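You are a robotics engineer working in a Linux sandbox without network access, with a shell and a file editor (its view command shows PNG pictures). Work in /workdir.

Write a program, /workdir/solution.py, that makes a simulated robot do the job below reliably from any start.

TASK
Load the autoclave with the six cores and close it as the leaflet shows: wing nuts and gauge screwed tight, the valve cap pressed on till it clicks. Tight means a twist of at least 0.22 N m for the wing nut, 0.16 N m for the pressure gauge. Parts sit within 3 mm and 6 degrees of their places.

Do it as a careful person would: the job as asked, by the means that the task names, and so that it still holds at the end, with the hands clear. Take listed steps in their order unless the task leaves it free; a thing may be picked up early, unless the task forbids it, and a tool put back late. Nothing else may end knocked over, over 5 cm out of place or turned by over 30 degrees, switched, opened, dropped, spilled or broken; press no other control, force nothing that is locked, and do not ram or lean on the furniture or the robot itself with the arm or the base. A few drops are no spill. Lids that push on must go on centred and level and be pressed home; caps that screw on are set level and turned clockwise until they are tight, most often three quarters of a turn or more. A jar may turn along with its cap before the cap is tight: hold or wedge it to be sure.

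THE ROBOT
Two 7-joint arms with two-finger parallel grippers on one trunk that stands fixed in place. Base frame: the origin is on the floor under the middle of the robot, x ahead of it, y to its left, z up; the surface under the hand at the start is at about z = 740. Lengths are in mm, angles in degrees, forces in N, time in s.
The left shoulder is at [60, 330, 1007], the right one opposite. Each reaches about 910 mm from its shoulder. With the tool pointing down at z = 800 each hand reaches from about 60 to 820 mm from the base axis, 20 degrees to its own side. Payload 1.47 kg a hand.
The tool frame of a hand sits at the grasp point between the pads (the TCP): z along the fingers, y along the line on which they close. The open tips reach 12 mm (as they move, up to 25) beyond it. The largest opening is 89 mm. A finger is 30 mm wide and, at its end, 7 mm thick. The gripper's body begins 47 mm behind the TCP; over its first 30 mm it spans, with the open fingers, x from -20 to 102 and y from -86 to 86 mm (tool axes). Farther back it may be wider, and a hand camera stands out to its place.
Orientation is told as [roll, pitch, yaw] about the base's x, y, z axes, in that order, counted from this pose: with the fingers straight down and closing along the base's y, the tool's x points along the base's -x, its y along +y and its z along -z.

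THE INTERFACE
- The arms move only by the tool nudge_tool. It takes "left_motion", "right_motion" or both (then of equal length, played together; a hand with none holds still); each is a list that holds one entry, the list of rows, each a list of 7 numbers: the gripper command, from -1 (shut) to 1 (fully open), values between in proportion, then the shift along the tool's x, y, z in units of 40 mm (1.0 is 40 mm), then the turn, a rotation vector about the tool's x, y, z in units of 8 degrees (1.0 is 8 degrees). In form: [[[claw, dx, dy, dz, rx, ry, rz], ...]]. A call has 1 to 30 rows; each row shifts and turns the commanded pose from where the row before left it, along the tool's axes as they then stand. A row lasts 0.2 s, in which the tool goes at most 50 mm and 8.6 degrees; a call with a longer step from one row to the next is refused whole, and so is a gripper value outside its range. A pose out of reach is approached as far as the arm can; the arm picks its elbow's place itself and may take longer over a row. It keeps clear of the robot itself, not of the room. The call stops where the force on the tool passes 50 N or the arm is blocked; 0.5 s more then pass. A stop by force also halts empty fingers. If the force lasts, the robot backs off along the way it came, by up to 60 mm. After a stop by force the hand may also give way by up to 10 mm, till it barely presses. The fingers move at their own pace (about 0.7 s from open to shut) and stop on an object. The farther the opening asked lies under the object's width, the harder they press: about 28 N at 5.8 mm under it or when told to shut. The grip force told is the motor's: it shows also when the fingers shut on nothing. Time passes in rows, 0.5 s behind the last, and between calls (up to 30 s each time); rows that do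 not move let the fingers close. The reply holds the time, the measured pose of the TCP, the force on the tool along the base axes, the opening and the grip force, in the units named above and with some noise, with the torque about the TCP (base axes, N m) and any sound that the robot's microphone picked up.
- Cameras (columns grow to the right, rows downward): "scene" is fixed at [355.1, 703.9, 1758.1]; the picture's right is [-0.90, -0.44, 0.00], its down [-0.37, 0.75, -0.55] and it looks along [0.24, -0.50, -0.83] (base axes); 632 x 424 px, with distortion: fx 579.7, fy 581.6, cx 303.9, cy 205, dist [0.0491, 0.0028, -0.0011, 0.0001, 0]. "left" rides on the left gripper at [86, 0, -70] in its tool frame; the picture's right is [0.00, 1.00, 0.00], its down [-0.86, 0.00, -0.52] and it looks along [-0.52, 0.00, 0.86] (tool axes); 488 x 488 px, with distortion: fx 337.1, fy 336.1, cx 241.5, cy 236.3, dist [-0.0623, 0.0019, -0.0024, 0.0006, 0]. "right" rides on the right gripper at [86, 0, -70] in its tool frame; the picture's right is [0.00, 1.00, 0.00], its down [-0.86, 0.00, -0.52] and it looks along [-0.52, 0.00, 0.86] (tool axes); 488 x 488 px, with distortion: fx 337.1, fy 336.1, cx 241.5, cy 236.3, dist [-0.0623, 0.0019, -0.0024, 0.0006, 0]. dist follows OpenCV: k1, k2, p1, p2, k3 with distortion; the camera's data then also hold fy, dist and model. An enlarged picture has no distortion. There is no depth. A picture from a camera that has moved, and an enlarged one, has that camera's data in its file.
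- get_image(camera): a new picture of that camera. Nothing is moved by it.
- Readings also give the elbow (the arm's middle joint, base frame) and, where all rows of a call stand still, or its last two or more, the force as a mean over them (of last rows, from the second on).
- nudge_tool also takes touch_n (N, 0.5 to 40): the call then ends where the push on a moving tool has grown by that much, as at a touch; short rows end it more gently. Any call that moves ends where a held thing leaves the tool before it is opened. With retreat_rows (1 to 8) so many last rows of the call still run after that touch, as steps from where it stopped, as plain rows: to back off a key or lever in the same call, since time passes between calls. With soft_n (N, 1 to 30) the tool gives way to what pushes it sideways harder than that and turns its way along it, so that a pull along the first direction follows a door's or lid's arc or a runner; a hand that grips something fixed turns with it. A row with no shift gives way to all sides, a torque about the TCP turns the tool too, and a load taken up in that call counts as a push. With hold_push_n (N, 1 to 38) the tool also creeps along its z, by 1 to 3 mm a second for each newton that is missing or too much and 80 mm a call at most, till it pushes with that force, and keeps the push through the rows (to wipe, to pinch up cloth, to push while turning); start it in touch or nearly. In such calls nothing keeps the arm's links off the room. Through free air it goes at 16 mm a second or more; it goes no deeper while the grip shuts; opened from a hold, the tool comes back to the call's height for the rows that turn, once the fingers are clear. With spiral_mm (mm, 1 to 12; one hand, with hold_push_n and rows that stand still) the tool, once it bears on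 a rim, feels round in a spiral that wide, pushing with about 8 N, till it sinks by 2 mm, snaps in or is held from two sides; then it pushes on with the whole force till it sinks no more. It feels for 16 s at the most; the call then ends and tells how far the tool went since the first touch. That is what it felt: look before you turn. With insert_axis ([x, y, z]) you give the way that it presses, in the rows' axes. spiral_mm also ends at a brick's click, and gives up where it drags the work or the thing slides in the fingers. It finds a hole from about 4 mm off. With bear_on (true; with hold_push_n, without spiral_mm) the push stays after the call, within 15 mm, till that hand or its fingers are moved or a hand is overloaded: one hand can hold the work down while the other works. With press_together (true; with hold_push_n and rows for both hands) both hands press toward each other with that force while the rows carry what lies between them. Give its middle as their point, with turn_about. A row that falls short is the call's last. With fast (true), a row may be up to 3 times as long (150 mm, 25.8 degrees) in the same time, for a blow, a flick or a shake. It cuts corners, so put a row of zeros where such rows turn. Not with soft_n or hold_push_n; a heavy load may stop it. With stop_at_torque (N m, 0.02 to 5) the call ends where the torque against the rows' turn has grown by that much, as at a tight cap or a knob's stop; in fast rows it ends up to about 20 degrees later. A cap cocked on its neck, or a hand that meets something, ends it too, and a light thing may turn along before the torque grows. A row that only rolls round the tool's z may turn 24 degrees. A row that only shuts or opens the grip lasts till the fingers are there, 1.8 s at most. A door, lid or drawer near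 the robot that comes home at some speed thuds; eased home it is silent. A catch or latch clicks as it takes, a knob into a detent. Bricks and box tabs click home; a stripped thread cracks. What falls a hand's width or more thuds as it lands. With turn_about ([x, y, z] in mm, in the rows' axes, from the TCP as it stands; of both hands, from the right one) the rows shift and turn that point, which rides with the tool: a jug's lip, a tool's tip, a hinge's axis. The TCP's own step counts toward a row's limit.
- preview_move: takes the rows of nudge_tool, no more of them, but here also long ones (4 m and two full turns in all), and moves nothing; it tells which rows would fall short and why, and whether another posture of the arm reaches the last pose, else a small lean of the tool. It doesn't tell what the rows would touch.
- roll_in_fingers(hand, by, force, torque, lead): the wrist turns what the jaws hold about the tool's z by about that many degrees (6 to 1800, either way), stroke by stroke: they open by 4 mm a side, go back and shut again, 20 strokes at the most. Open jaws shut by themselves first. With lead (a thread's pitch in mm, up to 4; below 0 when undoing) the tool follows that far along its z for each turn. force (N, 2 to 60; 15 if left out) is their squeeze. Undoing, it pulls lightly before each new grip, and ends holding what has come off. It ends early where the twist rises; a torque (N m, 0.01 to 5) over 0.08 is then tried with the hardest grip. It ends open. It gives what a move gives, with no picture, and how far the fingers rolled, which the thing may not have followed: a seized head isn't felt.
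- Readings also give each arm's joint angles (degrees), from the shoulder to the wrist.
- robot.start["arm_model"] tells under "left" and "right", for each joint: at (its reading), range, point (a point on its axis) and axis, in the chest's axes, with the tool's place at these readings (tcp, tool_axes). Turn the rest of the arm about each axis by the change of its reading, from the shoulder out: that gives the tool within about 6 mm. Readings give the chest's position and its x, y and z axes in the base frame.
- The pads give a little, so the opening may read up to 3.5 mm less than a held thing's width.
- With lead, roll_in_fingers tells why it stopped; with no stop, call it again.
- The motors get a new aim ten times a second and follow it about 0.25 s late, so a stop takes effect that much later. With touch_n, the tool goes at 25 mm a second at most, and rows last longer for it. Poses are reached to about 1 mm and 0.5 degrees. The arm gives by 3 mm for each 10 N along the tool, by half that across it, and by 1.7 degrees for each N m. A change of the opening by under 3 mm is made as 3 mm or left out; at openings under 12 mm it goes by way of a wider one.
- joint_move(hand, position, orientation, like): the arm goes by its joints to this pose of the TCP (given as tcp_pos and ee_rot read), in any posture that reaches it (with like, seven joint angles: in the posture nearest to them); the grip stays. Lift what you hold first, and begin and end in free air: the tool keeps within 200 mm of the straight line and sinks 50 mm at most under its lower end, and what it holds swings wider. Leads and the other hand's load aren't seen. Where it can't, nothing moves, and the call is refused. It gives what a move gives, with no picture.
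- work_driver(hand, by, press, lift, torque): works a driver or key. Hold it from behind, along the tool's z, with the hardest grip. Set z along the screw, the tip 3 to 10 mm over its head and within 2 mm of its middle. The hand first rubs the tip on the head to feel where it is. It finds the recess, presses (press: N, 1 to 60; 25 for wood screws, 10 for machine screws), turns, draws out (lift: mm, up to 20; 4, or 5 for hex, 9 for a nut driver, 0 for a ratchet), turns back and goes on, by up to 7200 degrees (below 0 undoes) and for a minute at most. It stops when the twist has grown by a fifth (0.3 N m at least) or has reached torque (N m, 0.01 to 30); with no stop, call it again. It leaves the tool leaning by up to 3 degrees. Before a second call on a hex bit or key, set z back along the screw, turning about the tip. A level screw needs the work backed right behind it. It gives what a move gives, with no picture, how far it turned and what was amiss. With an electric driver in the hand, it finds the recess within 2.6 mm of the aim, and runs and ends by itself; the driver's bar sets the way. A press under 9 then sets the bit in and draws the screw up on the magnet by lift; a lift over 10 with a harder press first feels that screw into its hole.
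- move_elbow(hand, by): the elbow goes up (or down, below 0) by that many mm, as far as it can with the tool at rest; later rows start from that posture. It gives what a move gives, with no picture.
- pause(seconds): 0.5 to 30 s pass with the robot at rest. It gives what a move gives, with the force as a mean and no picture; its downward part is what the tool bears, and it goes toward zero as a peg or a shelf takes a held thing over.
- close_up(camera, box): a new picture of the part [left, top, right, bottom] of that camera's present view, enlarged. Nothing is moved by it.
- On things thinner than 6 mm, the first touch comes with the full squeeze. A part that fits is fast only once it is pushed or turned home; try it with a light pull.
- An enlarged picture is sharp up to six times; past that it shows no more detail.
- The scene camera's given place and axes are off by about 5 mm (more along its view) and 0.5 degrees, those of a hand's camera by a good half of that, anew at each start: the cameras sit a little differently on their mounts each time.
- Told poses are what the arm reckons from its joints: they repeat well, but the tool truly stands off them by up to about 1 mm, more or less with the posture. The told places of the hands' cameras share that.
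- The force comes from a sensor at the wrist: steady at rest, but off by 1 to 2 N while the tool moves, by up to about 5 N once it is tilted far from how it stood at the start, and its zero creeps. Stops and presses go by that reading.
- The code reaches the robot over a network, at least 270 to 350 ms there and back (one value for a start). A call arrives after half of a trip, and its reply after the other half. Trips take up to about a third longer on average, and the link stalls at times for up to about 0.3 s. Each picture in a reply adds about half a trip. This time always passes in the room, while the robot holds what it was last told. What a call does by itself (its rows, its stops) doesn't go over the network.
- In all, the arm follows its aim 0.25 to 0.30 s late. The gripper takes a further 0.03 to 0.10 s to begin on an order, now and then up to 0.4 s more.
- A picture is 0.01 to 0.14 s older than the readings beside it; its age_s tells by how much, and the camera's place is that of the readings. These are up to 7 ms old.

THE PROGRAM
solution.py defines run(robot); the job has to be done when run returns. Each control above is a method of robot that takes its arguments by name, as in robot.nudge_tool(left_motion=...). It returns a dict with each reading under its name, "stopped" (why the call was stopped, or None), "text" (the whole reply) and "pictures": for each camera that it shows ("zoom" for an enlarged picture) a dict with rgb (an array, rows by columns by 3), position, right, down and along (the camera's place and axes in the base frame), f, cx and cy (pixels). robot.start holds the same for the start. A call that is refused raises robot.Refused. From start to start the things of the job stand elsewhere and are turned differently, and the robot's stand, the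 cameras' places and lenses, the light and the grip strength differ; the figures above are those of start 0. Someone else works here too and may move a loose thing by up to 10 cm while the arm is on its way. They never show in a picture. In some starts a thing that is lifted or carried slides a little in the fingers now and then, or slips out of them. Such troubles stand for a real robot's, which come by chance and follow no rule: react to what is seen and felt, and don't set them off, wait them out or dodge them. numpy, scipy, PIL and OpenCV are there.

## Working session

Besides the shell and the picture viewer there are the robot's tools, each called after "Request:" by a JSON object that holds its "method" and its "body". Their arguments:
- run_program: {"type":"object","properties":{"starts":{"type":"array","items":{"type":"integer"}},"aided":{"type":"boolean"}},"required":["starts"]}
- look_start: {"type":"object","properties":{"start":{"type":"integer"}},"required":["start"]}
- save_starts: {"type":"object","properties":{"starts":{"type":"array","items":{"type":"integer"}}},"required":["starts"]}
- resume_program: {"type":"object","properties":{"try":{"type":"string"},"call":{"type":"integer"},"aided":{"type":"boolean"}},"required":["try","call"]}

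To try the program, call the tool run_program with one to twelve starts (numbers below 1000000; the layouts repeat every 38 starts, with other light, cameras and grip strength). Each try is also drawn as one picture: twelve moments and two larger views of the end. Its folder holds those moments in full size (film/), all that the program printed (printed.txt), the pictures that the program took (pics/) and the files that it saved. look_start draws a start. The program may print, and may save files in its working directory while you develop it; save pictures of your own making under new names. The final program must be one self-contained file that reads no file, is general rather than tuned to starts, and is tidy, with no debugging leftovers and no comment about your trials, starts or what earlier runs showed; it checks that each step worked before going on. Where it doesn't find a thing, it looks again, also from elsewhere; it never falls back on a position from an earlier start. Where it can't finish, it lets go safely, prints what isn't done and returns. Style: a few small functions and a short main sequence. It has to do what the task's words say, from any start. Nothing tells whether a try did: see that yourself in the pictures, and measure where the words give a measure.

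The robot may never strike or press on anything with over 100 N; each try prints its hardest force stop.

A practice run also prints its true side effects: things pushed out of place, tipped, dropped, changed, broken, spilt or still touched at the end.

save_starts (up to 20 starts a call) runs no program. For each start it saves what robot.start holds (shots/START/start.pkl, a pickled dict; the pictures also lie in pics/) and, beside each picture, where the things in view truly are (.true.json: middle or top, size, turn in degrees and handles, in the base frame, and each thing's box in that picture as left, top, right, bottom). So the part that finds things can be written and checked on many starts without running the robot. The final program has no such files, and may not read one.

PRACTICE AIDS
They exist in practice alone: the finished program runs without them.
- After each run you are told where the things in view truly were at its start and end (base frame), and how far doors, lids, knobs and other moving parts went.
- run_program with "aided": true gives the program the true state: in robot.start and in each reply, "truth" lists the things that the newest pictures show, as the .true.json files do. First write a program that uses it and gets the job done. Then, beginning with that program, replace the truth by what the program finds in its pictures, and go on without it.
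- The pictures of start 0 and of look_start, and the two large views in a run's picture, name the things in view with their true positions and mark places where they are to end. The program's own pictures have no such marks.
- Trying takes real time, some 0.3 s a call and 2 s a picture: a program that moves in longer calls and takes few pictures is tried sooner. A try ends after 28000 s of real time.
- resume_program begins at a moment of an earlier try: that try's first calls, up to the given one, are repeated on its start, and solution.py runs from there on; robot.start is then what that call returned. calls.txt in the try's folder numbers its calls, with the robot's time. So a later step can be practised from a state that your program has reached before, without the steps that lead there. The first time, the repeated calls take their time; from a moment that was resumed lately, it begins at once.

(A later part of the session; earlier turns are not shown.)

```bash
cd /workdir && cat src/h_handle.py
```

```text
# ---------------------------------------------------------------- planning

def squared(kind, frame):
    """A part's pose made exactly upright if it nearly is, or with its x axis level if it lies and that makes no odds."""
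    roll = wrap(heading(frame[2]) + 90, 180)
    if slant(frame) < 5:
        return pose(frame[:3, 3]) @ spin(heading(frame[:3, 0]))
    if 45 < slant(frame) < 175 and (kind.round or abs(roll) < 9):
        return frame @ spin(roll)
    return frame


def strain(bench, arm, tools, usable):
    """How awkward the usable poses are for the arm.

    Infinite for the rest, and for poses out of reach, by the parked arm or with the forearm low over the pot.
    """
    cost, usable = np.full(len(tools), np.inf), usable & (tools[:, 2, 2] < -0.38)
    for back in (0, 200):
        usable &= np.linalg.norm(tools[:, :2, 3] - back * tools[:, :2, 2] - arm.home[:2, 3] * [1, -1], axis=1) > 270
    if usable.any():
        joints, ease = arm.solve(tools[usable])
        places = arm.forward(joints)[1]
        off = np.linalg.norm(np.linspace(places[:, 3], places[:, 5], 12) - bench.pot[:3, 3], axis=2).min(0)
        cost[usable] = np.where((ease < -24) | (off < 150), np.inf, np.maximum(0, 15 - ease) / 20 + np.maximum(0, 200 - off) / 15)
    return cost + 2 * (1 + tools[:, 2, 2])


def lifted(tools, by):
    return tools + np.multiply.outer(by, pose(UP) - np.eye(4))


def grasps(bench, kind, frame, tight, wide):
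    """For each arm and way to hold the part, the best pose to take it from: cost, arm, grip and tool pose."""
    found = []
    for grip in kind.grips:
        parts = np.tile(squared(kind, frame) @ kind.turns, (len(grip.tools), 1, 1))
        tools, hand = parts @ np.repeat(grip.tools, len(kind.turns), axis=0), hand_points(grip.width, grip.width + 12)
        sunk = np.where(tight > TABLE, tight, TABLE - 3) if grip.shallow else tight
        tools = lifted(tools, np.maximum(0, 1.5 - gaps(sunk, tools, hand)))
        bite = grip.bite(np.linalg.inv(parts) @ raised(tools, 2.5 * grip.shallow))
        cost = 1.5 * (1 - bite) + 0.5 * (gaps(wide, tools, hand) < 1) + bench.doubt * bench.dice.random(len(tools))
        usable = (bite > grip.least) & (np.abs(tools[:, 2, 1]) < 0.4)
        for arm in bench.arms:
            total = cost + np.maximum(*(strain(bench, arm, lifted(tools, by), usable) for by in (0, 110)))
            total = total.reshape(len(grip.tools), -1)
            best = total.argmin(1) + len(kind.turns) * np.arange(len(total))
            found += [(total.flat[i], arm, grip, tools[i], parts[i]) for i in best if np.isfinite(total.flat[i])]
    return sorted(found, key=lambda entry: entry[0])


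def landing(bench, reliefs, arm, grip, held, seats, drop):
    """The cost of the best seat for a part so held, that seat, and how far above it the hand may have to let go."""
    tools, hand = seats @ inverse(held), hand_points(grip.width + 4)
    rise, worst = (np.maximum(-3, 1 - gaps(relief, tools, hand)) for relief in reliefs)
    hover = np.clip(TABLE + 160 - seats[:, 2, 3], 30, 110)
    cost = np.maximum(*(strain(bench, arm, lifted(tools, by), rise < drop) for by in (rise, hover)))
    cost += (rise + 3) / 5 + np.minimum(worst - rise, 15) / 25
    return cost.min(), seats[cost.argmin()], rise[cost.argmin()]


def free_spots(bench, kind, frame, shoulder):
    """Bare places well inside the bench from which the arm with this shoulder takes a part with ease; then one close by."""
    spots = block(range(300, 800, 15), range(-500, 500, 15), [TABLE])
    clear, way = under(bench.room((kind.shape, frame)), spots) - kind.shape.radius, np.linalg.norm(spots - frame[:3, 3], axis=1)
    inside = under(cv2.distanceTransform(np.uint8(bench.top), cv2.DIST_L2, 5), spots)
    cost = (np.abs(np.linalg.norm((spots - shoulder)[:, :2], axis=1) - 480) + way / 3 - 4 * np.minimum(clear, 55)
            - 2 * np.minimum(inside, 170) + 60 * bench.doubt * bench.dice.random(len(spots)) + 1e4 * (clear < 15))
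    chosen = []
    for spot in spots[np.argsort(cost)[:np.sum(clear >= 15)]]:
        if len(chosen) < 6 and all(np.linalg.norm(spot - other) > 90 for other in chosen):
            chosen.append(spot)
    return chosen + [spots[np.argmin(cost + 2 * way)]]


def set_down(kind, spot, yaws, tips):
    """Poses on the bench at this spot, tipped about the part's x axis by so many degrees."""
    tipped = [pose(axes=turn([tip, 0, 0])) for tip in tips]
    return np.array([pose(spot) @ spin(yaw) @ raised(frame, -apply(frame, kind.shape.corners)[:, 2].min())
                     for yaw in yaws for frame in tipped])


def plan(bench, kind, frame, seats):
    """Arm, grip, tool pose, the part's pose and its goals: the seats if one grasp serves, else a place on the bench.

    There the part is stood up if that can be done; a wing nut rights itself from a lean. None if no hand can take it.
    """
    reliefs = [bench.relief(margin, without=(kind.shape, frame)) for margin in (2, 5)]
    options = grasps(bench, kind, frame, *reliefs)
    shoulder = bench.nearest(seats[0, :3, 3] * [1, (-1) ** (bench.relays // 2), 1]).shoulder
    spots = free_spots(bench, kind, frame, shoulder)
    regrip = bench.doubt > 0.8 or kind is GAUGE and slant(frame) > 45
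    limit = 0 if regrip and not bench.relays else 4 + kind.drop / 5 + bench.relays
    leans = (0, -27, 27) if kind is NUT else [0]
    tiers = [(seats, kind.drop * (1 + 0.1 * min(3, bench.relays)), limit)]
    tiers += [(set_down(kind, spot, range(0, 360, 30), leans), 3, 4 + bench.relays) for spot in spots]
    for spot in spots * int(slant(frame) > 45):
        yaws, tip = heading(spot - shoulder) + np.array([-130, -90, -50]), 120 if kind is NUT and slant(frame) > 150 else 90
        tiers.append((np.vstack([goal @ kind.turns for goal in set_down(kind, spot, yaws, [tip])]), 6, 4))
    for goals, drop, limit in tiers + [(goals, drop, np.inf) for goals, drop, _ in tiers]:
        best, long_way = (limit, None), goals is seats or apart(goals[0], frame) > 40 * limit
        for cost, arm, grip, tool, part in options:
            if cost < best[0] and not (grip.shallow and long_way):
                cost += landing(bench, reliefs, arm, grip, inverse(tool) @ part, goals, drop)[0]
                best = min(best, (cost, (arm, grip, tool, part, goals)), key=lambda entry: entry[0])
        if best[1]:
            log("plan", kind.name, best[1][0].name, "cost", round(best[0], 2), "of", len(options), "direct" if goals is seats else "relay " + desc(goals[0]), "tool", desc(best[1][2]), "in part", desc(inverse(best[1][3]) @ best[1][2]))  #D
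            return best[1]
    return None


# ---------------------------------------------------------------- handling

# Where round its seat a part is tried in turn; x is toward the camera, which sees a held part a little too far off.
SEARCH = np.vstack([np.zeros(3), polar(1.3, [180, 0, 240, 120, 300, 60]), polar(2.6, [150, 210, 90, 270, 30, 330])]) - [0.8, 0, 0]


def line_up(arm, tool, tries=2):
    """Brings the hand right over the pose by its readings, from which the aim drifts off."""
    for _ in range(tries):
        log("    off", arm.pose[:3, 3] - tool[:3, 3])  #D
        arm.aim = arm.pose
        arm.move(raised(tool, max(0, arm.pose[2, 3] - tool[2, 3])))
        if apart(arm.pose, tool) < 0.5:
            break
    log("    off end", arm.pose[:3, 3] - tool[:3, 3])  #D


def lower(arm, tool, step=10):
    """Takes the hand straight down to the pose or to a touch; returns how far short it stayed."""
    line_up(arm, tool)
    if arm.pose[2, 3] - tool[2, 3] <= 8 or step <= 2 or not arm.move(raised(tool, 8), step=step, touch_n=5):
        arm.move(tool, step=2, touch_n=5, rest=1)
    log("    miss", arm.pose[:3, 3] - tool[:3, 3])  #D
    return arm.pose[2, 3] - tool[2, 3]


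def steer(arm, tool):
    """Edges the hand closely over the pose; the arm sticks and slips round its aim."""
    for _ in range(8):
        log("    steer", arm.pose[:3, 3] - tool[:3, 3])  #D
        if apart(arm.pose, tool) < 0.35:
            break
        arm.move(pose(0.6 * (tool - arm.pose)[:3, 3]) @ arm.aim, rest=1)


def let_go(arm, room=5):
    """Eases off if the hand bears on something, opens the jaws a little and takes the hand up, in the plane of its pads."""
    if arm.stopped or arm.pose[2, 3] - arm.aim[2, 3] > 1:
        arm.move(raised(arm.aim, arm.pose[2, 3] - arm.aim[2, 3] + 0.5))
    arm.grip(max(arm.opening, arm.width + room))
    away = pose(35 * (UP - arm.aim[2, 1] * arm.aim[:3, 1]))
    arm.move(away @ arm.aim, step=6)
    arm.move(*arm.drawn_in([away @ arm.aim]))


def tips_over(bench, tools, usable):
    """Takes a shut hand to just above the easiest of the usable poses; returns the arm and that pose."""
    costs = np.array([strain(bench, arm, tools, usable) + 0.3 * (arm is not bench.working) for arm in bench.arms])
    if not np.isfinite(costs.min()):
        raise Trouble("no hand gets there")
    side, index = np.unravel_index(costs.argmin(), costs.shape)
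    bench.arms[side].opening = 0
    glide(bench, bench.arms[side], tools[index])
    return bench.arms[side], tools[index]


def coax(bench, frame, goal):
    """Slides a core that rides on the rim of its ring into the ring, under the shut finger tips."""
    way, outward = polar(7, heading((goal - frame)[:3, 3])), heading(bench.off_tray(goal[:3, 3]))
    tools = np.array([pose(goal[:3, 3] + polar(1.5, outward, 26), pointing(outward + yaw, tilt)) @ pose([0, 0, -tip_reach(0)])
                      for yaw, tilt in ((180, 9), (0, -9))])
    arm, tool = tips_over(bench, pose(-0.4 * way) @ tools, gaps(bench.relief(1), tools, hand_points(0)) > -2)
    for _ in range(3):
        if 1 < lower(arm, raised(tool, -3), step=2) < 10:
            arm.move(pose(way) @ arm.aim, step=0.4, hold_push_n=5, insert_axis=(-arm.aim[2, :3]).tolist())
            show(arm, "  coaxed")  #D
        arm.move(raised(arm.aim, 8), step=4)
    arm.move(raised(arm.aim, 70), step=10)


def pushes(kind, frame, way, relief, width):
    """Poses from which a hand this far open can move a part this way, and how far down its side the tips then bear.

    An open hand pinches it. A shut one pushes from behind or, where the figure is below 0, stands on top of it.
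    """
    centre, bearing, shut = np.append(middle(kind, frame)[:2], TABLE), heading(way), hand_points(0)
    own, tips = heights([(kind.shape, frame)]), shut[shut[:, 2] > tip_reach(0) - 15]
    back = np.max((centre - apply(frame, kind.shape.corners)) @ polar(1, bearing))
    leans = [np.eye(3)] + [turn(polar(lean, side)) for lean, side in product((15, 24, 40), range(0, 360, 45))]
    behind = [pose(centre - polar(back + gap, bearing) + polar(aside, bearing + 90), lean @ pointing(bearing + yaw))
              for lean, yaw, gap, aside in product(leans, (90, 270), (12, 26), (0, -9, 9, -18, 18)) if not width]
    over = [pose(centre, pointing(yaw, tilt)) @ pose([shift * np.sign(tilt), 0, 0])
            for yaw, tilt, shift in product(range(0, 360, 10), (-45, -25, 0, 14, 19, 30, 45, 55, 65), (15, 9 if width else 21))]
    tools, hand = np.array(behind + over) @ pose([0, 0, -tip_reach(0)]), hand_points(*{0, width})
    clear = [gaps(relief, pose(share * way) @ tools, hand) for share in np.linspace(0, 1, 6)]
    tools = lifted(tools, 2 - np.min(clear + [gaps(cv2.dilate(own, disc(3)), tools, hand_points(width))], axis=0))
    bite = -gaps(cv2.erode(own, disc(1)), pose(polar(0 if width else back + 15, bearing)) @ tools, tips)
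    usable = bite > 5 if width else (bite > 2.5) | (gaps(cv2.erode(own, disc(3)), tools, tips) < 3)
    return tools[usable], np.where(bite > 2.5, np.minimum(bite, 14), -25)[usable]


def shove(bench, kind, frame):
    """Slides a part that no hand can take toward open bench; returns about where it is then."""
    relief, room = bench.relief(2, without=(kind.shape, frame)), bench.room((kind.shape, frame))
    centre, options = middle(kind, frame), []
    for way in polar(np.tile([75, 40], 12), range(0, 360, 15)):
        track = centre + np.outer(np.linspace(0.2, 1, 9), way)
        uphill = under(relief, track).max() > apply(frame, kind.shape.corners)[:, 2].min() + 5
        if uphill or not under(room, track[-1]) or centre[0] + 1.6 * way[0] < min(centre[0], bench.pot[0, 3] - 190):
            continue
        gain = min(under(room, track[-1]), 90) / 12 + np.linalg.norm(way) / 15 - 2 * bench.doubt * bench.dice.random()
        gain += 10 * bool(grasps(bench, kind, pose(0.7 * way) @ frame, relief, relief))
        for width in (0, min(89, 2 * kind.shape.radius + 12)):
            tools, bites = pushes(kind, frame, way, relief, width)
            for arm in bench.arms:
                costs = sum(strain(bench, arm, pose(shift) @ tools, True) for shift in (0 * way, way, 100 * UP)) - bites / 4
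                costs += np.linalg.norm(centre + way - arm.shoulder) / 20 - gain - 2 * bool(width)
                options += [(cost, arm, tool, bite, way, width) for cost, tool, bite in zip(costs, tools, bites)]
    cost, arm, tool, bite, way, width = min(options, key=lambda option: option[0], default=[np.inf] * 6)
    if not np.isfinite(cost):
        raise Trouble(f"the {kind.name} lies where no hand can take it")
    log("shove", kind.name, round(cost, 2), arm.name, desc(tool), way, bite, width)  #D
    arm.opening = width
    glide(bench, arm, tool)
    lower(arm, tool if bite > 0 else raised(tool, -8))
    arm.grip(0)
    manner = {"touch_n": 12} if bite > 0 else {"hold_push_n": 5, "insert_axis": (-arm.aim[2, :3]).tolist()}
    arm.move(pose(way) @ arm.aim, step=3, **manner)
    show(arm, "  shoved")  #D
    arm.move(pose(2 * UP - 0.1 * way) @ arm.aim, step=3)
    let_go(arm, 12)
    return pose(0.8 * way) @ frame


def take(bench, kind, frame, seats):
    """Grips the part; returns the arm, the grip, the part's pose in the hand and where it can go. None if no hand can."""
    for _ in range(3):
        choice = plan(bench, kind, frame, seats)
        if choice is None:
            return None
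        arm, grip, tool, part, goals = choice
        arm.opening = grip.width + 12
        glide(bench, arm, tool)
        arm.move(rest=1)
        view = snap(arm, middle(kind, frame), kind.shape.radius + 20, bench.things())
        seen, share = fit([view], kind.shape, frame, (2, 2, 0.3, 0.5, 0.5, 3))
        log("  hover", desc(seen), round(share, 2))  #D
        drawn(view, (kind.shape, seen), name="hover_" + kind.name)  #D
        if share < 0.3:
            raise Trouble(f"the {kind.name} has moved")
        shift, frame = pose(middle(kind, seen) - middle(kind, frame)), seen
        if np.linalg.norm(shift[:3, 3]) < 2.5:
            break
    short = lower(arm, shift @ tool)
    if short > 3 + grip.shallow:
        show(arm, "  down")  #D
        raise Trouble(f"something is in the way of the {kind.name}")
    if short > 0.6 and not arm.stopped:
        arm.move(raised(arm.aim, -short), touch_n=5)
    arm.grip(0)
    show(arm, "  shut")  #D
    if abs(arm.width - grip.width) > 4:
        raise Trouble(f"the jaws have missed the {kind.name}")
    bench.spent.append((None, middle(kind, frame)))
    bench.ground = bench.cleared(kind.shape, frame)
    return arm, grip, inverse(arm.pose) @ shift @ part, goals


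def in_hand(bench, arm, kind, held):
    """Sees how the part now lies in the hand and, if the pot is in view, where exactly that stands."""
    arm.move(rest=1)
    start = arm.pose @ held
    view = snap(arm, middle(kind, start), kind.shape.radius + 15, bench.things())
    if arm.width > 3 and len(kind.shape.outline(view, start)[0]) < 60:
        log("  hidden in hand")  #D
        return held
    turned = [start @ spin(by) for by in ([0] if kind.round else (0, -5, 5, -12, 12))]
    swung = [nudged(start, by * np.eye(6)[4], kind.shape.middle, arm.pose[:3, :3]) for by in (-12, 12)]
    firm, slid = (max((fit([view], kind.shape, frame, spread, reach, arm.pose[:3, :3]) for frame in frames), key=lambda entry: entry[1])
                  for frames, spread, reach in ((turned, (1.5, 1, 0.03, 2, 0.1, 6), 3), (turned + swung, (1.5, 1, 3, 2, 6, 6), 6)))
    frame, share = slid if slid[1] > firm[1] + 0.1 else firm
    if kind.round:
        frame = frame @ spin(-heading((inverse(start) @ frame)[:3, 0]))
    log("    firm", desc(inverse(arm.pose) @ firm[0]), round(firm[1], 2), "slid", desc(inverse(arm.pose) @ slid[0]), round(slid[1], 2))  #D
    log("  in hand", desc(held), "->", desc(inverse(arm.pose) @ frame), round(share, 2))  #D
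    drawn(view, (kind.shape, frame), name="hand_" + kind.name)  #D
    if share < 0.3 or arm.width < 3:
        raise Trouble(f"the {kind.name} is not in the hand as it should be")
    if apart(frame, bench.pot) < 100:
        refit_pot(bench, arm, (kind.shape, frame))
    return inverse(arm.pose) @ frame


def deliver(bench, arm, kind, grip, held, goals, drop, slack):
    """Lifts the part and sets it down on the best of the goals, trying round it where it sticks. Returns that goal."""
    if arm.move(raised(arm.aim, 25), step=10):
        raise Trouble(f"the {kind.name} did not come up")
    reliefs, seats = [bench.relief(margin) for margin in (2, 5)], inverse(bench.pot) @ goals
    for _ in range(3):
        _, goal, rise = landing(bench, reliefs, arm, grip, held, bench.pot @ seats, drop + 20)
        glide(bench, arm, goal @ inverse(held), apply(held, kind.shape.corners))
        seat, before, held = inverse(bench.pot) @ goal, held, in_hand(bench, arm, kind, held)
        if np.abs(apply(held, kind.shape.corners) - apply(before, kind.shape.corners)).max() < 3:
            break
    first = held
    for offset in apply(spin(heading(arm.aim[:3, 0])), SEARCH[:3 if kind is CORE else None]):
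        goal = bench.pot @ seat
        tool = pose(offset) @ goal @ inverse(held)
        halts = [height for height in (rise + 25, rise) if 3 < height < arm.pose[2, 3] - tool[2, 3] - 10]
        if all(lower(arm, raised(tool, height), step=3) < 2 for height in halts):
            lower(arm, raised(tool, -5), step=2)
        gap = arm.pose[2, 3] - tool[2, 3]
        show(arm, f"  set: rise {rise:.1f} gap {gap:.1f} part {desc(arm.pose @ held)} goal {desc(goal)}")  #D
        if abs(arm.width - grip.width) > 4:
            raise Trouble(f"the {kind.name} has left the hand")
        if gap < -3:
            raise Trouble(f"the {kind.name} has not met its seat")
        if gap < max(1.3 * rise + 1, slack):
            if min(rise, gap) > 3:
                arm.move(raised(arm.aim, 0.8), rest=1)
                steer(arm, raised(tool, gap + 1))
            return goal
        arm.move(raised(arm.aim, 5))
        held = in_hand(bench, arm, kind, first)
    raise Trouble(f"the {kind.name} does not go down")


def carry(bench, kind, frame, seats):
    """Takes the part to a seat, or to a better place on the bench; returns where. In trouble it puts it back."""
    taken = take(bench, kind, frame, seats)
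    if taken is None:
        return (lift_out if kind is CORE and apart(frame, bench.pot) < SMALL else shove)(bench, kind, frame), False
    arm, grip, held, goals = taken
    source = arm.pose
    for hand in bench.arms:
        hand.heard = ""
    try:
        goal = deliver(bench, arm, kind, grip, held, goals, *((kind.drop, kind.slack) if goals is seats else (3, 4)))
    except Trouble:
        arm.move(rest=3)
        if arm.width > 3:
            glide(bench, arm, source, apply(held, kind.shape.corners))
            lower(arm, source, step=2)
        raise
    if kind is CAP and goals is seats:
        arm.move(raised(arm.aim, 2.5), rest=1)  # opening jaws could snap it on short of home
    let_go(arm, 5 if goals is seats else 12)
    bench.relays += goals is not seats
    return goal, goals is seats
```

```bash
cd /workdir && cat src/a_head.py src/b_arm.py src/c_view.py
```

```text
"""Loads the bench autoclave and closes it, in the order of its leaflet."""
from collections import namedtuple
from itertools import product

import cv2
import numpy as np
from scipy.spatial import ConvexHull
from scipy.spatial.transform import Rotation

UP = np.array([0.0, 0.0, 1.0])
TABLE = 740.0


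class Trouble(Exception):
    """A step went wrong in a way that another attempt may mend."""


class Lost(Exception):
    """The job can't be finished."""


# ---------------------------------------------------------------- poses (4 x 4 matrices, mm and degrees)

def turn(vector):
    return Rotation.from_rotvec(np.asarray(vector, float), degrees=True).as_matrix()


def pose(at=(0, 0, 0), axes=np.eye(3)):
    matrix = np.eye(4)
    matrix[:3, :3], matrix[:3, 3] = axes, at
    return matrix


def spin(degrees):
    return pose(axes=turn([0, 0, degrees]))


def raised(frame, by):
    return pose([0, 0, by]) @ frame


def inverse(frame):
    return pose(-frame[:3, :3].T @ frame[:3, 3], frame[:3, :3].T)


def apply(frame, points):
    return np.asarray(points, float) @ frame[:3, :3].T + frame[:3, 3]


def heading(vector):
    return np.degrees(np.arctan2(vector[1], vector[0]))


def polar(radius, degrees, z=0.0):
    angle = np.radians(degrees)
    return np.stack(np.broadcast_arrays(radius * np.cos(angle), radius * np.sin(angle), z), -1)


def wrap(degrees, period=360):
    return (degrees + period / 2) % period - period / 2


def slant(frame):
    """Angle between the frame's z axis and the upright."""
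    return np.degrees(np.arccos(np.clip(frame[2, 2], -1, 1)))


def apart(a, b):
    """Distance in plan between two frames."""
    return np.linalg.norm(a[:2, 3] - b[:2, 3])


def pointing(yaw, tilt=0.0):
    """Tool axes with the fingers down; a positive tilt lifts the camera's side."""
    return turn([0, 0, yaw]) @ turn([0, tilt, 0]) @ np.diag([-1.0, 1.0, -1.0])


# ---------------------------------------------------------------- arms

def tip_reach(width):
    """How far the finger tips stand beyond the TCP at this opening."""
    return np.sqrt(55 ** 2 - ((width - 17) / 2) ** 2) - 30.4


class Arm:
    def __init__(self, robot, name):
        self.robot, self.name = robot, name
        self.model = {key: np.array(value, float) for key, value in robot.start["arm_model"][name].items()}
        self.chest = np.array(robot.start["chest position"])
        self.shoulder = self.chest + self.model["point"][0]
        self.side = np.sign(self.shoulder[1])
        self.home = pose([330, 480 * self.side, 1020], pointing(180 + 30 * self.side))
        self.opening, self.mount, self.tint, self.heard = 89.0, np.eye(4), None, ""
        self.read(robot.start)
        self.aim = self.pose

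    def read(self, reply):
        angles = Rotation.from_euler("xyz", reply[self.name + "_ee_rot"], degrees=True)
        self.pose = pose(reply[self.name + "_tcp_pos"], angles.as_matrix() @ pointing(0))
        self.width = reply[self.name + "_gripper_width"]
        self.force = np.array(reply.get(self.name + "_mean force", reply[self.name + "_force"]))
        self.torque = np.array(reply[self.name + "_torque"])
        self.joints = np.array(reply[self.name + "_joint angles"])
        self.stopped, self.text = reply["stopped"], reply["text"]
        self.heard += " ".join(line for line in self.text.splitlines() if line.startswith("heard"))

    def forward(self, joints):
        """Joint axes, joint places, tool axes and TCP for a batch of postures."""
        m, count = self.model, len(joints)
        rot, shift, axes, points = np.tile(np.eye(3), (count, 1, 1)), np.tile(self.chest, (count, 1)), [], []
        for j in range(7):
            axes.append(rot @ m["axis"][j])
            points.append(rot @ m["point"][j] + shift)
            rot = rot @ turn(np.outer(joints[:, j] - m["at"][j], m["axis"][j]))
            shift = points[-1] - rot @ m["point"][j]
        return np.stack(axes, 1), np.stack(points, 1), rot @ m["tool_axes"].T, rot @ m["tcp"] + shift

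    def solve(self, frames, seed=None):
        """Elbow-up postures for a batch of tool poses, and how comfortable they are (below 0: out of reach)."""
        frames = np.reshape(frames, (-1, 4, 4))
        side, (low, high) = np.sign(self.model["axis"][0, 2]), self.model["range"].T
        bearing = heading((frames[:, :3, 3] - 200 * frames[:, :3, 2] - self.shoulder).T)
        yaw = heading(frames[:, :3, 1].T) - 90
        joints = np.tile([0.0, 20, 0, 100, 0, 60, 0], (len(frames), 1))
        joints[:, 0], joints[:, 6] = side * bearing, side * wrap(180 - yaw + bearing)
        if seed is not None:
            joints[:] = seed
        weight = np.array([1, 1, 0.15, 1, 1, 1, 1.0])
        for _ in range(30):
            axes, points, rot, tcp = self.forward(joints)
            miss = np.hstack([frames[:, :3, 3] - tcp,
                              300 * Rotation.from_matrix(frames[:, :3, :3] @ rot.transpose(0, 2, 1)).as_rotvec()])
            jac = np.concatenate([np.cross(axes, tcp[:, None] - points), 300 * axes], 2) * weight[:, None]
            step = jac @ np.linalg.solve(jac.transpose(0, 2, 1) @ jac + 60 * np.eye(6), miss[..., None])
            step = np.degrees(step[..., 0]) * weight
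            joints = np.clip(joints + step / np.maximum(1, np.abs(step).max(1, keepdims=True) / 20), low, high)
        ease = np.column_stack([np.minimum(joints - low, high - joints) - [15, 10, 15, 5, 30, 10, 25],
                                60 - np.abs(joints[:, 2]), 4 * (joints[:, 3] - 39), np.maximum(-15, 100 - np.abs(joints[:, 4])),
                                2 * (joints[:, 5] - 22)]).min(1)
        return joints, np.where(np.linalg.norm(miss, axis=1) < 1.5, ease, -99)

    def drawn_in(self, frames, bend=42):
        """The poses, each drawn toward the shoulder until the elbow reads this much; at 23 the arm is straight."""
        frames = np.array(frames)
        for _ in range(25):
            far = self.solve(frames)[0][:, 3] < bend
            if not far.any():
                break
            frames[far, :2, 3] += 0.007 * (self.shoulder[:2] - frames[far, :2, 3])
        return frames

    def travel(self, frame):
        """A free move by the joints, high over everything; tells whether there was a way."""
        if self.aim[2, 3] < 990:
            self.move(raised(self.aim, 15), *self.drawn_in([raised(self.aim, 1010 - self.aim[2, 3])]))
        angles = Rotation.from_matrix(frame[:3, :3] @ pointing(0)).as_euler("xyz", degrees=True)
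        try:
            self.read(self.robot.joint_move(hand=self.name, position=frame[:3, 3].tolist(), orientation=angles.tolist(),
                                            like=self.solve(frame)[0][0].tolist()))
        except self.robot.Refused as refusal:  #D
            log("refused", desc(frame), self.joints, refusal)  #D
            return False  #D
        except self.robot.Refused:
            return False
        self.aim = self.pose if self.stopped else frame
        return not self.stopped

    def park(self):
        """Takes the hand out to its own side. While there is no free way, it edges the joints toward that posture."""
        for _ in range(10):
            if self.travel(self.home):
                break
            way = self.solve(self.home)[0][0] - self.joints
            _, _, axes, places = self.forward(self.joints + np.outer(np.linspace(0, 35, 8)[1:], way / max(35, *np.abs(way))))
            self.move(*map(pose, np.maximum(places, [250, -900, 1010]), axes))
            log("STAGE", self.joints, desc(self.pose), self.stopped, 'out of reach' in self.text)  #D

    def unwind(self):
        """Brings the arm back to an elbow-up posture, if it has left that."""
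        if abs(self.joints[2]) > 50:
            before = self.joints  #D
            self.read(self.robot.move_elbow(hand=self.name, by=200))
            log("ELBOW", before, self.joints, self.pose[:3, 3] - self.aim[:3, 3], self.stopped)  #D
            self.aim = self.pose
        if self.joints[3] < 23 or np.abs(self.joints - self.solve(self.pose)[0][0]).max() > 75:
            log("UNWIND", self.joints, self.solve(self.pose))  #D
            self.park()

    def arc(self, goal):
        """Poses from here to the goal with all joints turning evenly, so that the wrist neither flips nor meets its stop."""
        ends = self.solve([self.aim, goal])[0]
        count = max(np.linalg.norm(goal[:3, 3] - self.aim[:3, 3]) / 30, np.abs(ends[1] - ends[0]).max() / 7.5)
        _, _, axes, places = self.forward(np.linspace(*ends, int(count) + 2))
        return np.array([self.aim, *map(pose, places[1:-1], axes[1:-1]), goal])

    def move(self, *frames, step=40, twist=8, rest=0, **options):
        """Straight moves through the given poses; tells whether something stopped them."""
        rows = []
        for frame in frames:
            change = Rotation.from_matrix(self.aim[:3, :3].T @ frame[:3, :3]).as_rotvec(degrees=True)
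            way = self.aim[:3, :3].T @ (frame[:3, 3] - self.aim[:3, 3])
            count = max(1, int(np.ceil(max(np.linalg.norm(way) / step, np.linalg.norm(change) / twist))))
            rows += [[*(turn(-change * i / count) @ way / count / 40), *(change / count / 8)] for i in range(count)]
            self.aim = frame
        rows = [[float(x) for x in (self.opening / 44.5 - 1, *row)] for row in rows + [np.zeros(6)] * rest]
        for first in range(0, len(rows), 30):
            self.read(self.robot.nudge_tool(**{self.name + "_motion": [rows[first:first + 30]]}, **options))
            if self.stopped:
                break
        cut = bool(self.stopped) or "out of reach" in self.text and np.abs(self.pose - self.aim).max() > 4
        if cut:
            self.aim = self.pose
        return cut

    def grip(self, opening):
        self.opening = float(np.clip(opening, 0, 89))
        self.move(rest=1)


# ---------------------------------------------------------------- pictures

CAMERA = pose([86, 0, -70], np.array([[0, 1, 0], [-0.857, 0, -0.515], [-0.515, 0, 0.857]]).T)
GREY, BRASS, RED, BARE, WOOD = range(5)


def ramp(values, low, high):
    return np.clip((values - low) / (high - low), 0, 1)


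def fill(image, corners, value):
    """Paints the convex hull of the corners, which are given as row and column."""
    cv2.fillConvexPoly(image, cv2.convexHull(np.round(16 * corners[:, 1::-1]).astype(np.int32)), float(value), shift=4)


def disc(radius):
    return cv2.getStructuringElement(cv2.MORPH_ELLIPSE, (2 * int(radius) + 1,) * 2)


class View:
    """An undistorted picture from a hand's camera, with the things that may hide others in it."""

    def __init__(self, picture, arm, blockers=()):
        u, _, v = np.linalg.svd(np.column_stack([picture["right"], picture["down"], picture["along"]]))
        self.arm, self.told = arm, pose(picture["position"], u @ v)
        self.focal, self.centre = picture["f"], np.array([picture["cx"], picture["cy"]])
        self.rgb = cv2.GaussianBlur(picture["rgb"].astype(np.float32), (0, 0), 0.8)
        self.blockers = [(fingers(arm.width), arm.pose), *blockers]
        self.colours = self.sort_colours()

    @property
    def camera(self):
        return self.told @ self.arm.mount

    def rebase(self, frame):
        """From now on the view is reckoned in the axes of this frame."""
        self.told = inverse(frame) @ self.told
        self.blockers = [(shape, inverse(frame) @ where) for shape, where in self.blockers]

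    def scale(self, point):
        """Pixels to the mm at this point."""
        return self.focal / max(20, apply(inverse(self.camera), point)[2])

    def project(self, points):
        local = apply(inverse(self.camera), points)
        return self.centre + self.focal * local[..., :2] / np.maximum(local[..., 2:], 1)

    def sort_colours(self):
        """How surely each pixel is grey, brass, red, bare bench or wood. The blue bench gives the colour cast."""
        red, green, blue = np.log(self.rgb + 8).transpose(2, 0, 1)
        hues = np.dstack([red - blue, green - (red + blue) / 2])
        if self.arm.tint is None:
            self.arm.tint = np.median(hues[hues[..., 0] <= np.percentile(hues[..., 0], 50)], axis=0)
        warmth, yellow = (hues - self.arm.tint).transpose(2, 0, 1)
        bare, warm = ramp(warmth, 0.21, 0.13), ramp(warmth, 0.42, 0.56)
        brass, red = warm * ramp(yellow, 0.045, 0.085), warm * ramp(yellow, -0.06, -0.14)
        shown = np.ones(warmth.shape, np.float32)
        for shape, frame in self.blockers:
            for solid in shape.solids:
                fill(shown, self.project(apply(frame, solid))[:, ::-1], 0)
        return np.dstack([1 - bare - warm, brass, red, bare, warm - brass - red]) * cv2.erode(shown, disc(4))[..., None]

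    def plan(self, colour, corner, size, cell=1):
        """A colour as it lies on a level grid whose rows run along x from the corner."""
        steps = self.camera[:3, :3].T @ np.column_stack([[0, cell, 0], [cell, 0, 0], corner - self.camera[:3, 3]])
        lens = np.array([[self.focal, 0, self.centre[0]], [0, self.focal, self.centre[1]], [0, 0, 1]])
        return cv2.warpPerspective(self.colours[..., colour].astype(np.float32), lens @ steps, size[::-1],
                                   flags=cv2.INTER_LINEAR | cv2.WARP_INVERSE_MAP)


def snap(arm, point=None, radius=None, blockers=()):
    """A picture from the hand's camera, enlarged round a point if one is given."""
    box = [0, 0, 488, 488]
    if radius:
        x, y, depth = apply(inverse(arm.pose @ CAMERA @ arm.mount), point)
        half = np.clip(337 * radius / depth, 41, 243)
        u, v = np.clip([241.5 + 337 * x / depth, 236.3 + 337 * y / depth], half, 487 - half)
        box = [int(edge) for edge in (u - half, v - half, u + half, v + half)]
    return View(arm.robot.close_up(camera=arm.name, box=box)["pictures"]["zoom"], arm, blockers)


def viewpoint(arm, point, distance, wrist, tilt, lean=0):
    """The tool pose that centres the point in the camera, leaning away from the shoulder by so many degrees."""
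    bearing = heading(point - arm.shoulder)
    axes = turn(polar(lean, bearing - 90)) @ pointing(bearing + wrist, tilt)
    return pose(point - axes @ apply(CAMERA, [0, 0, distance]), axes)
```

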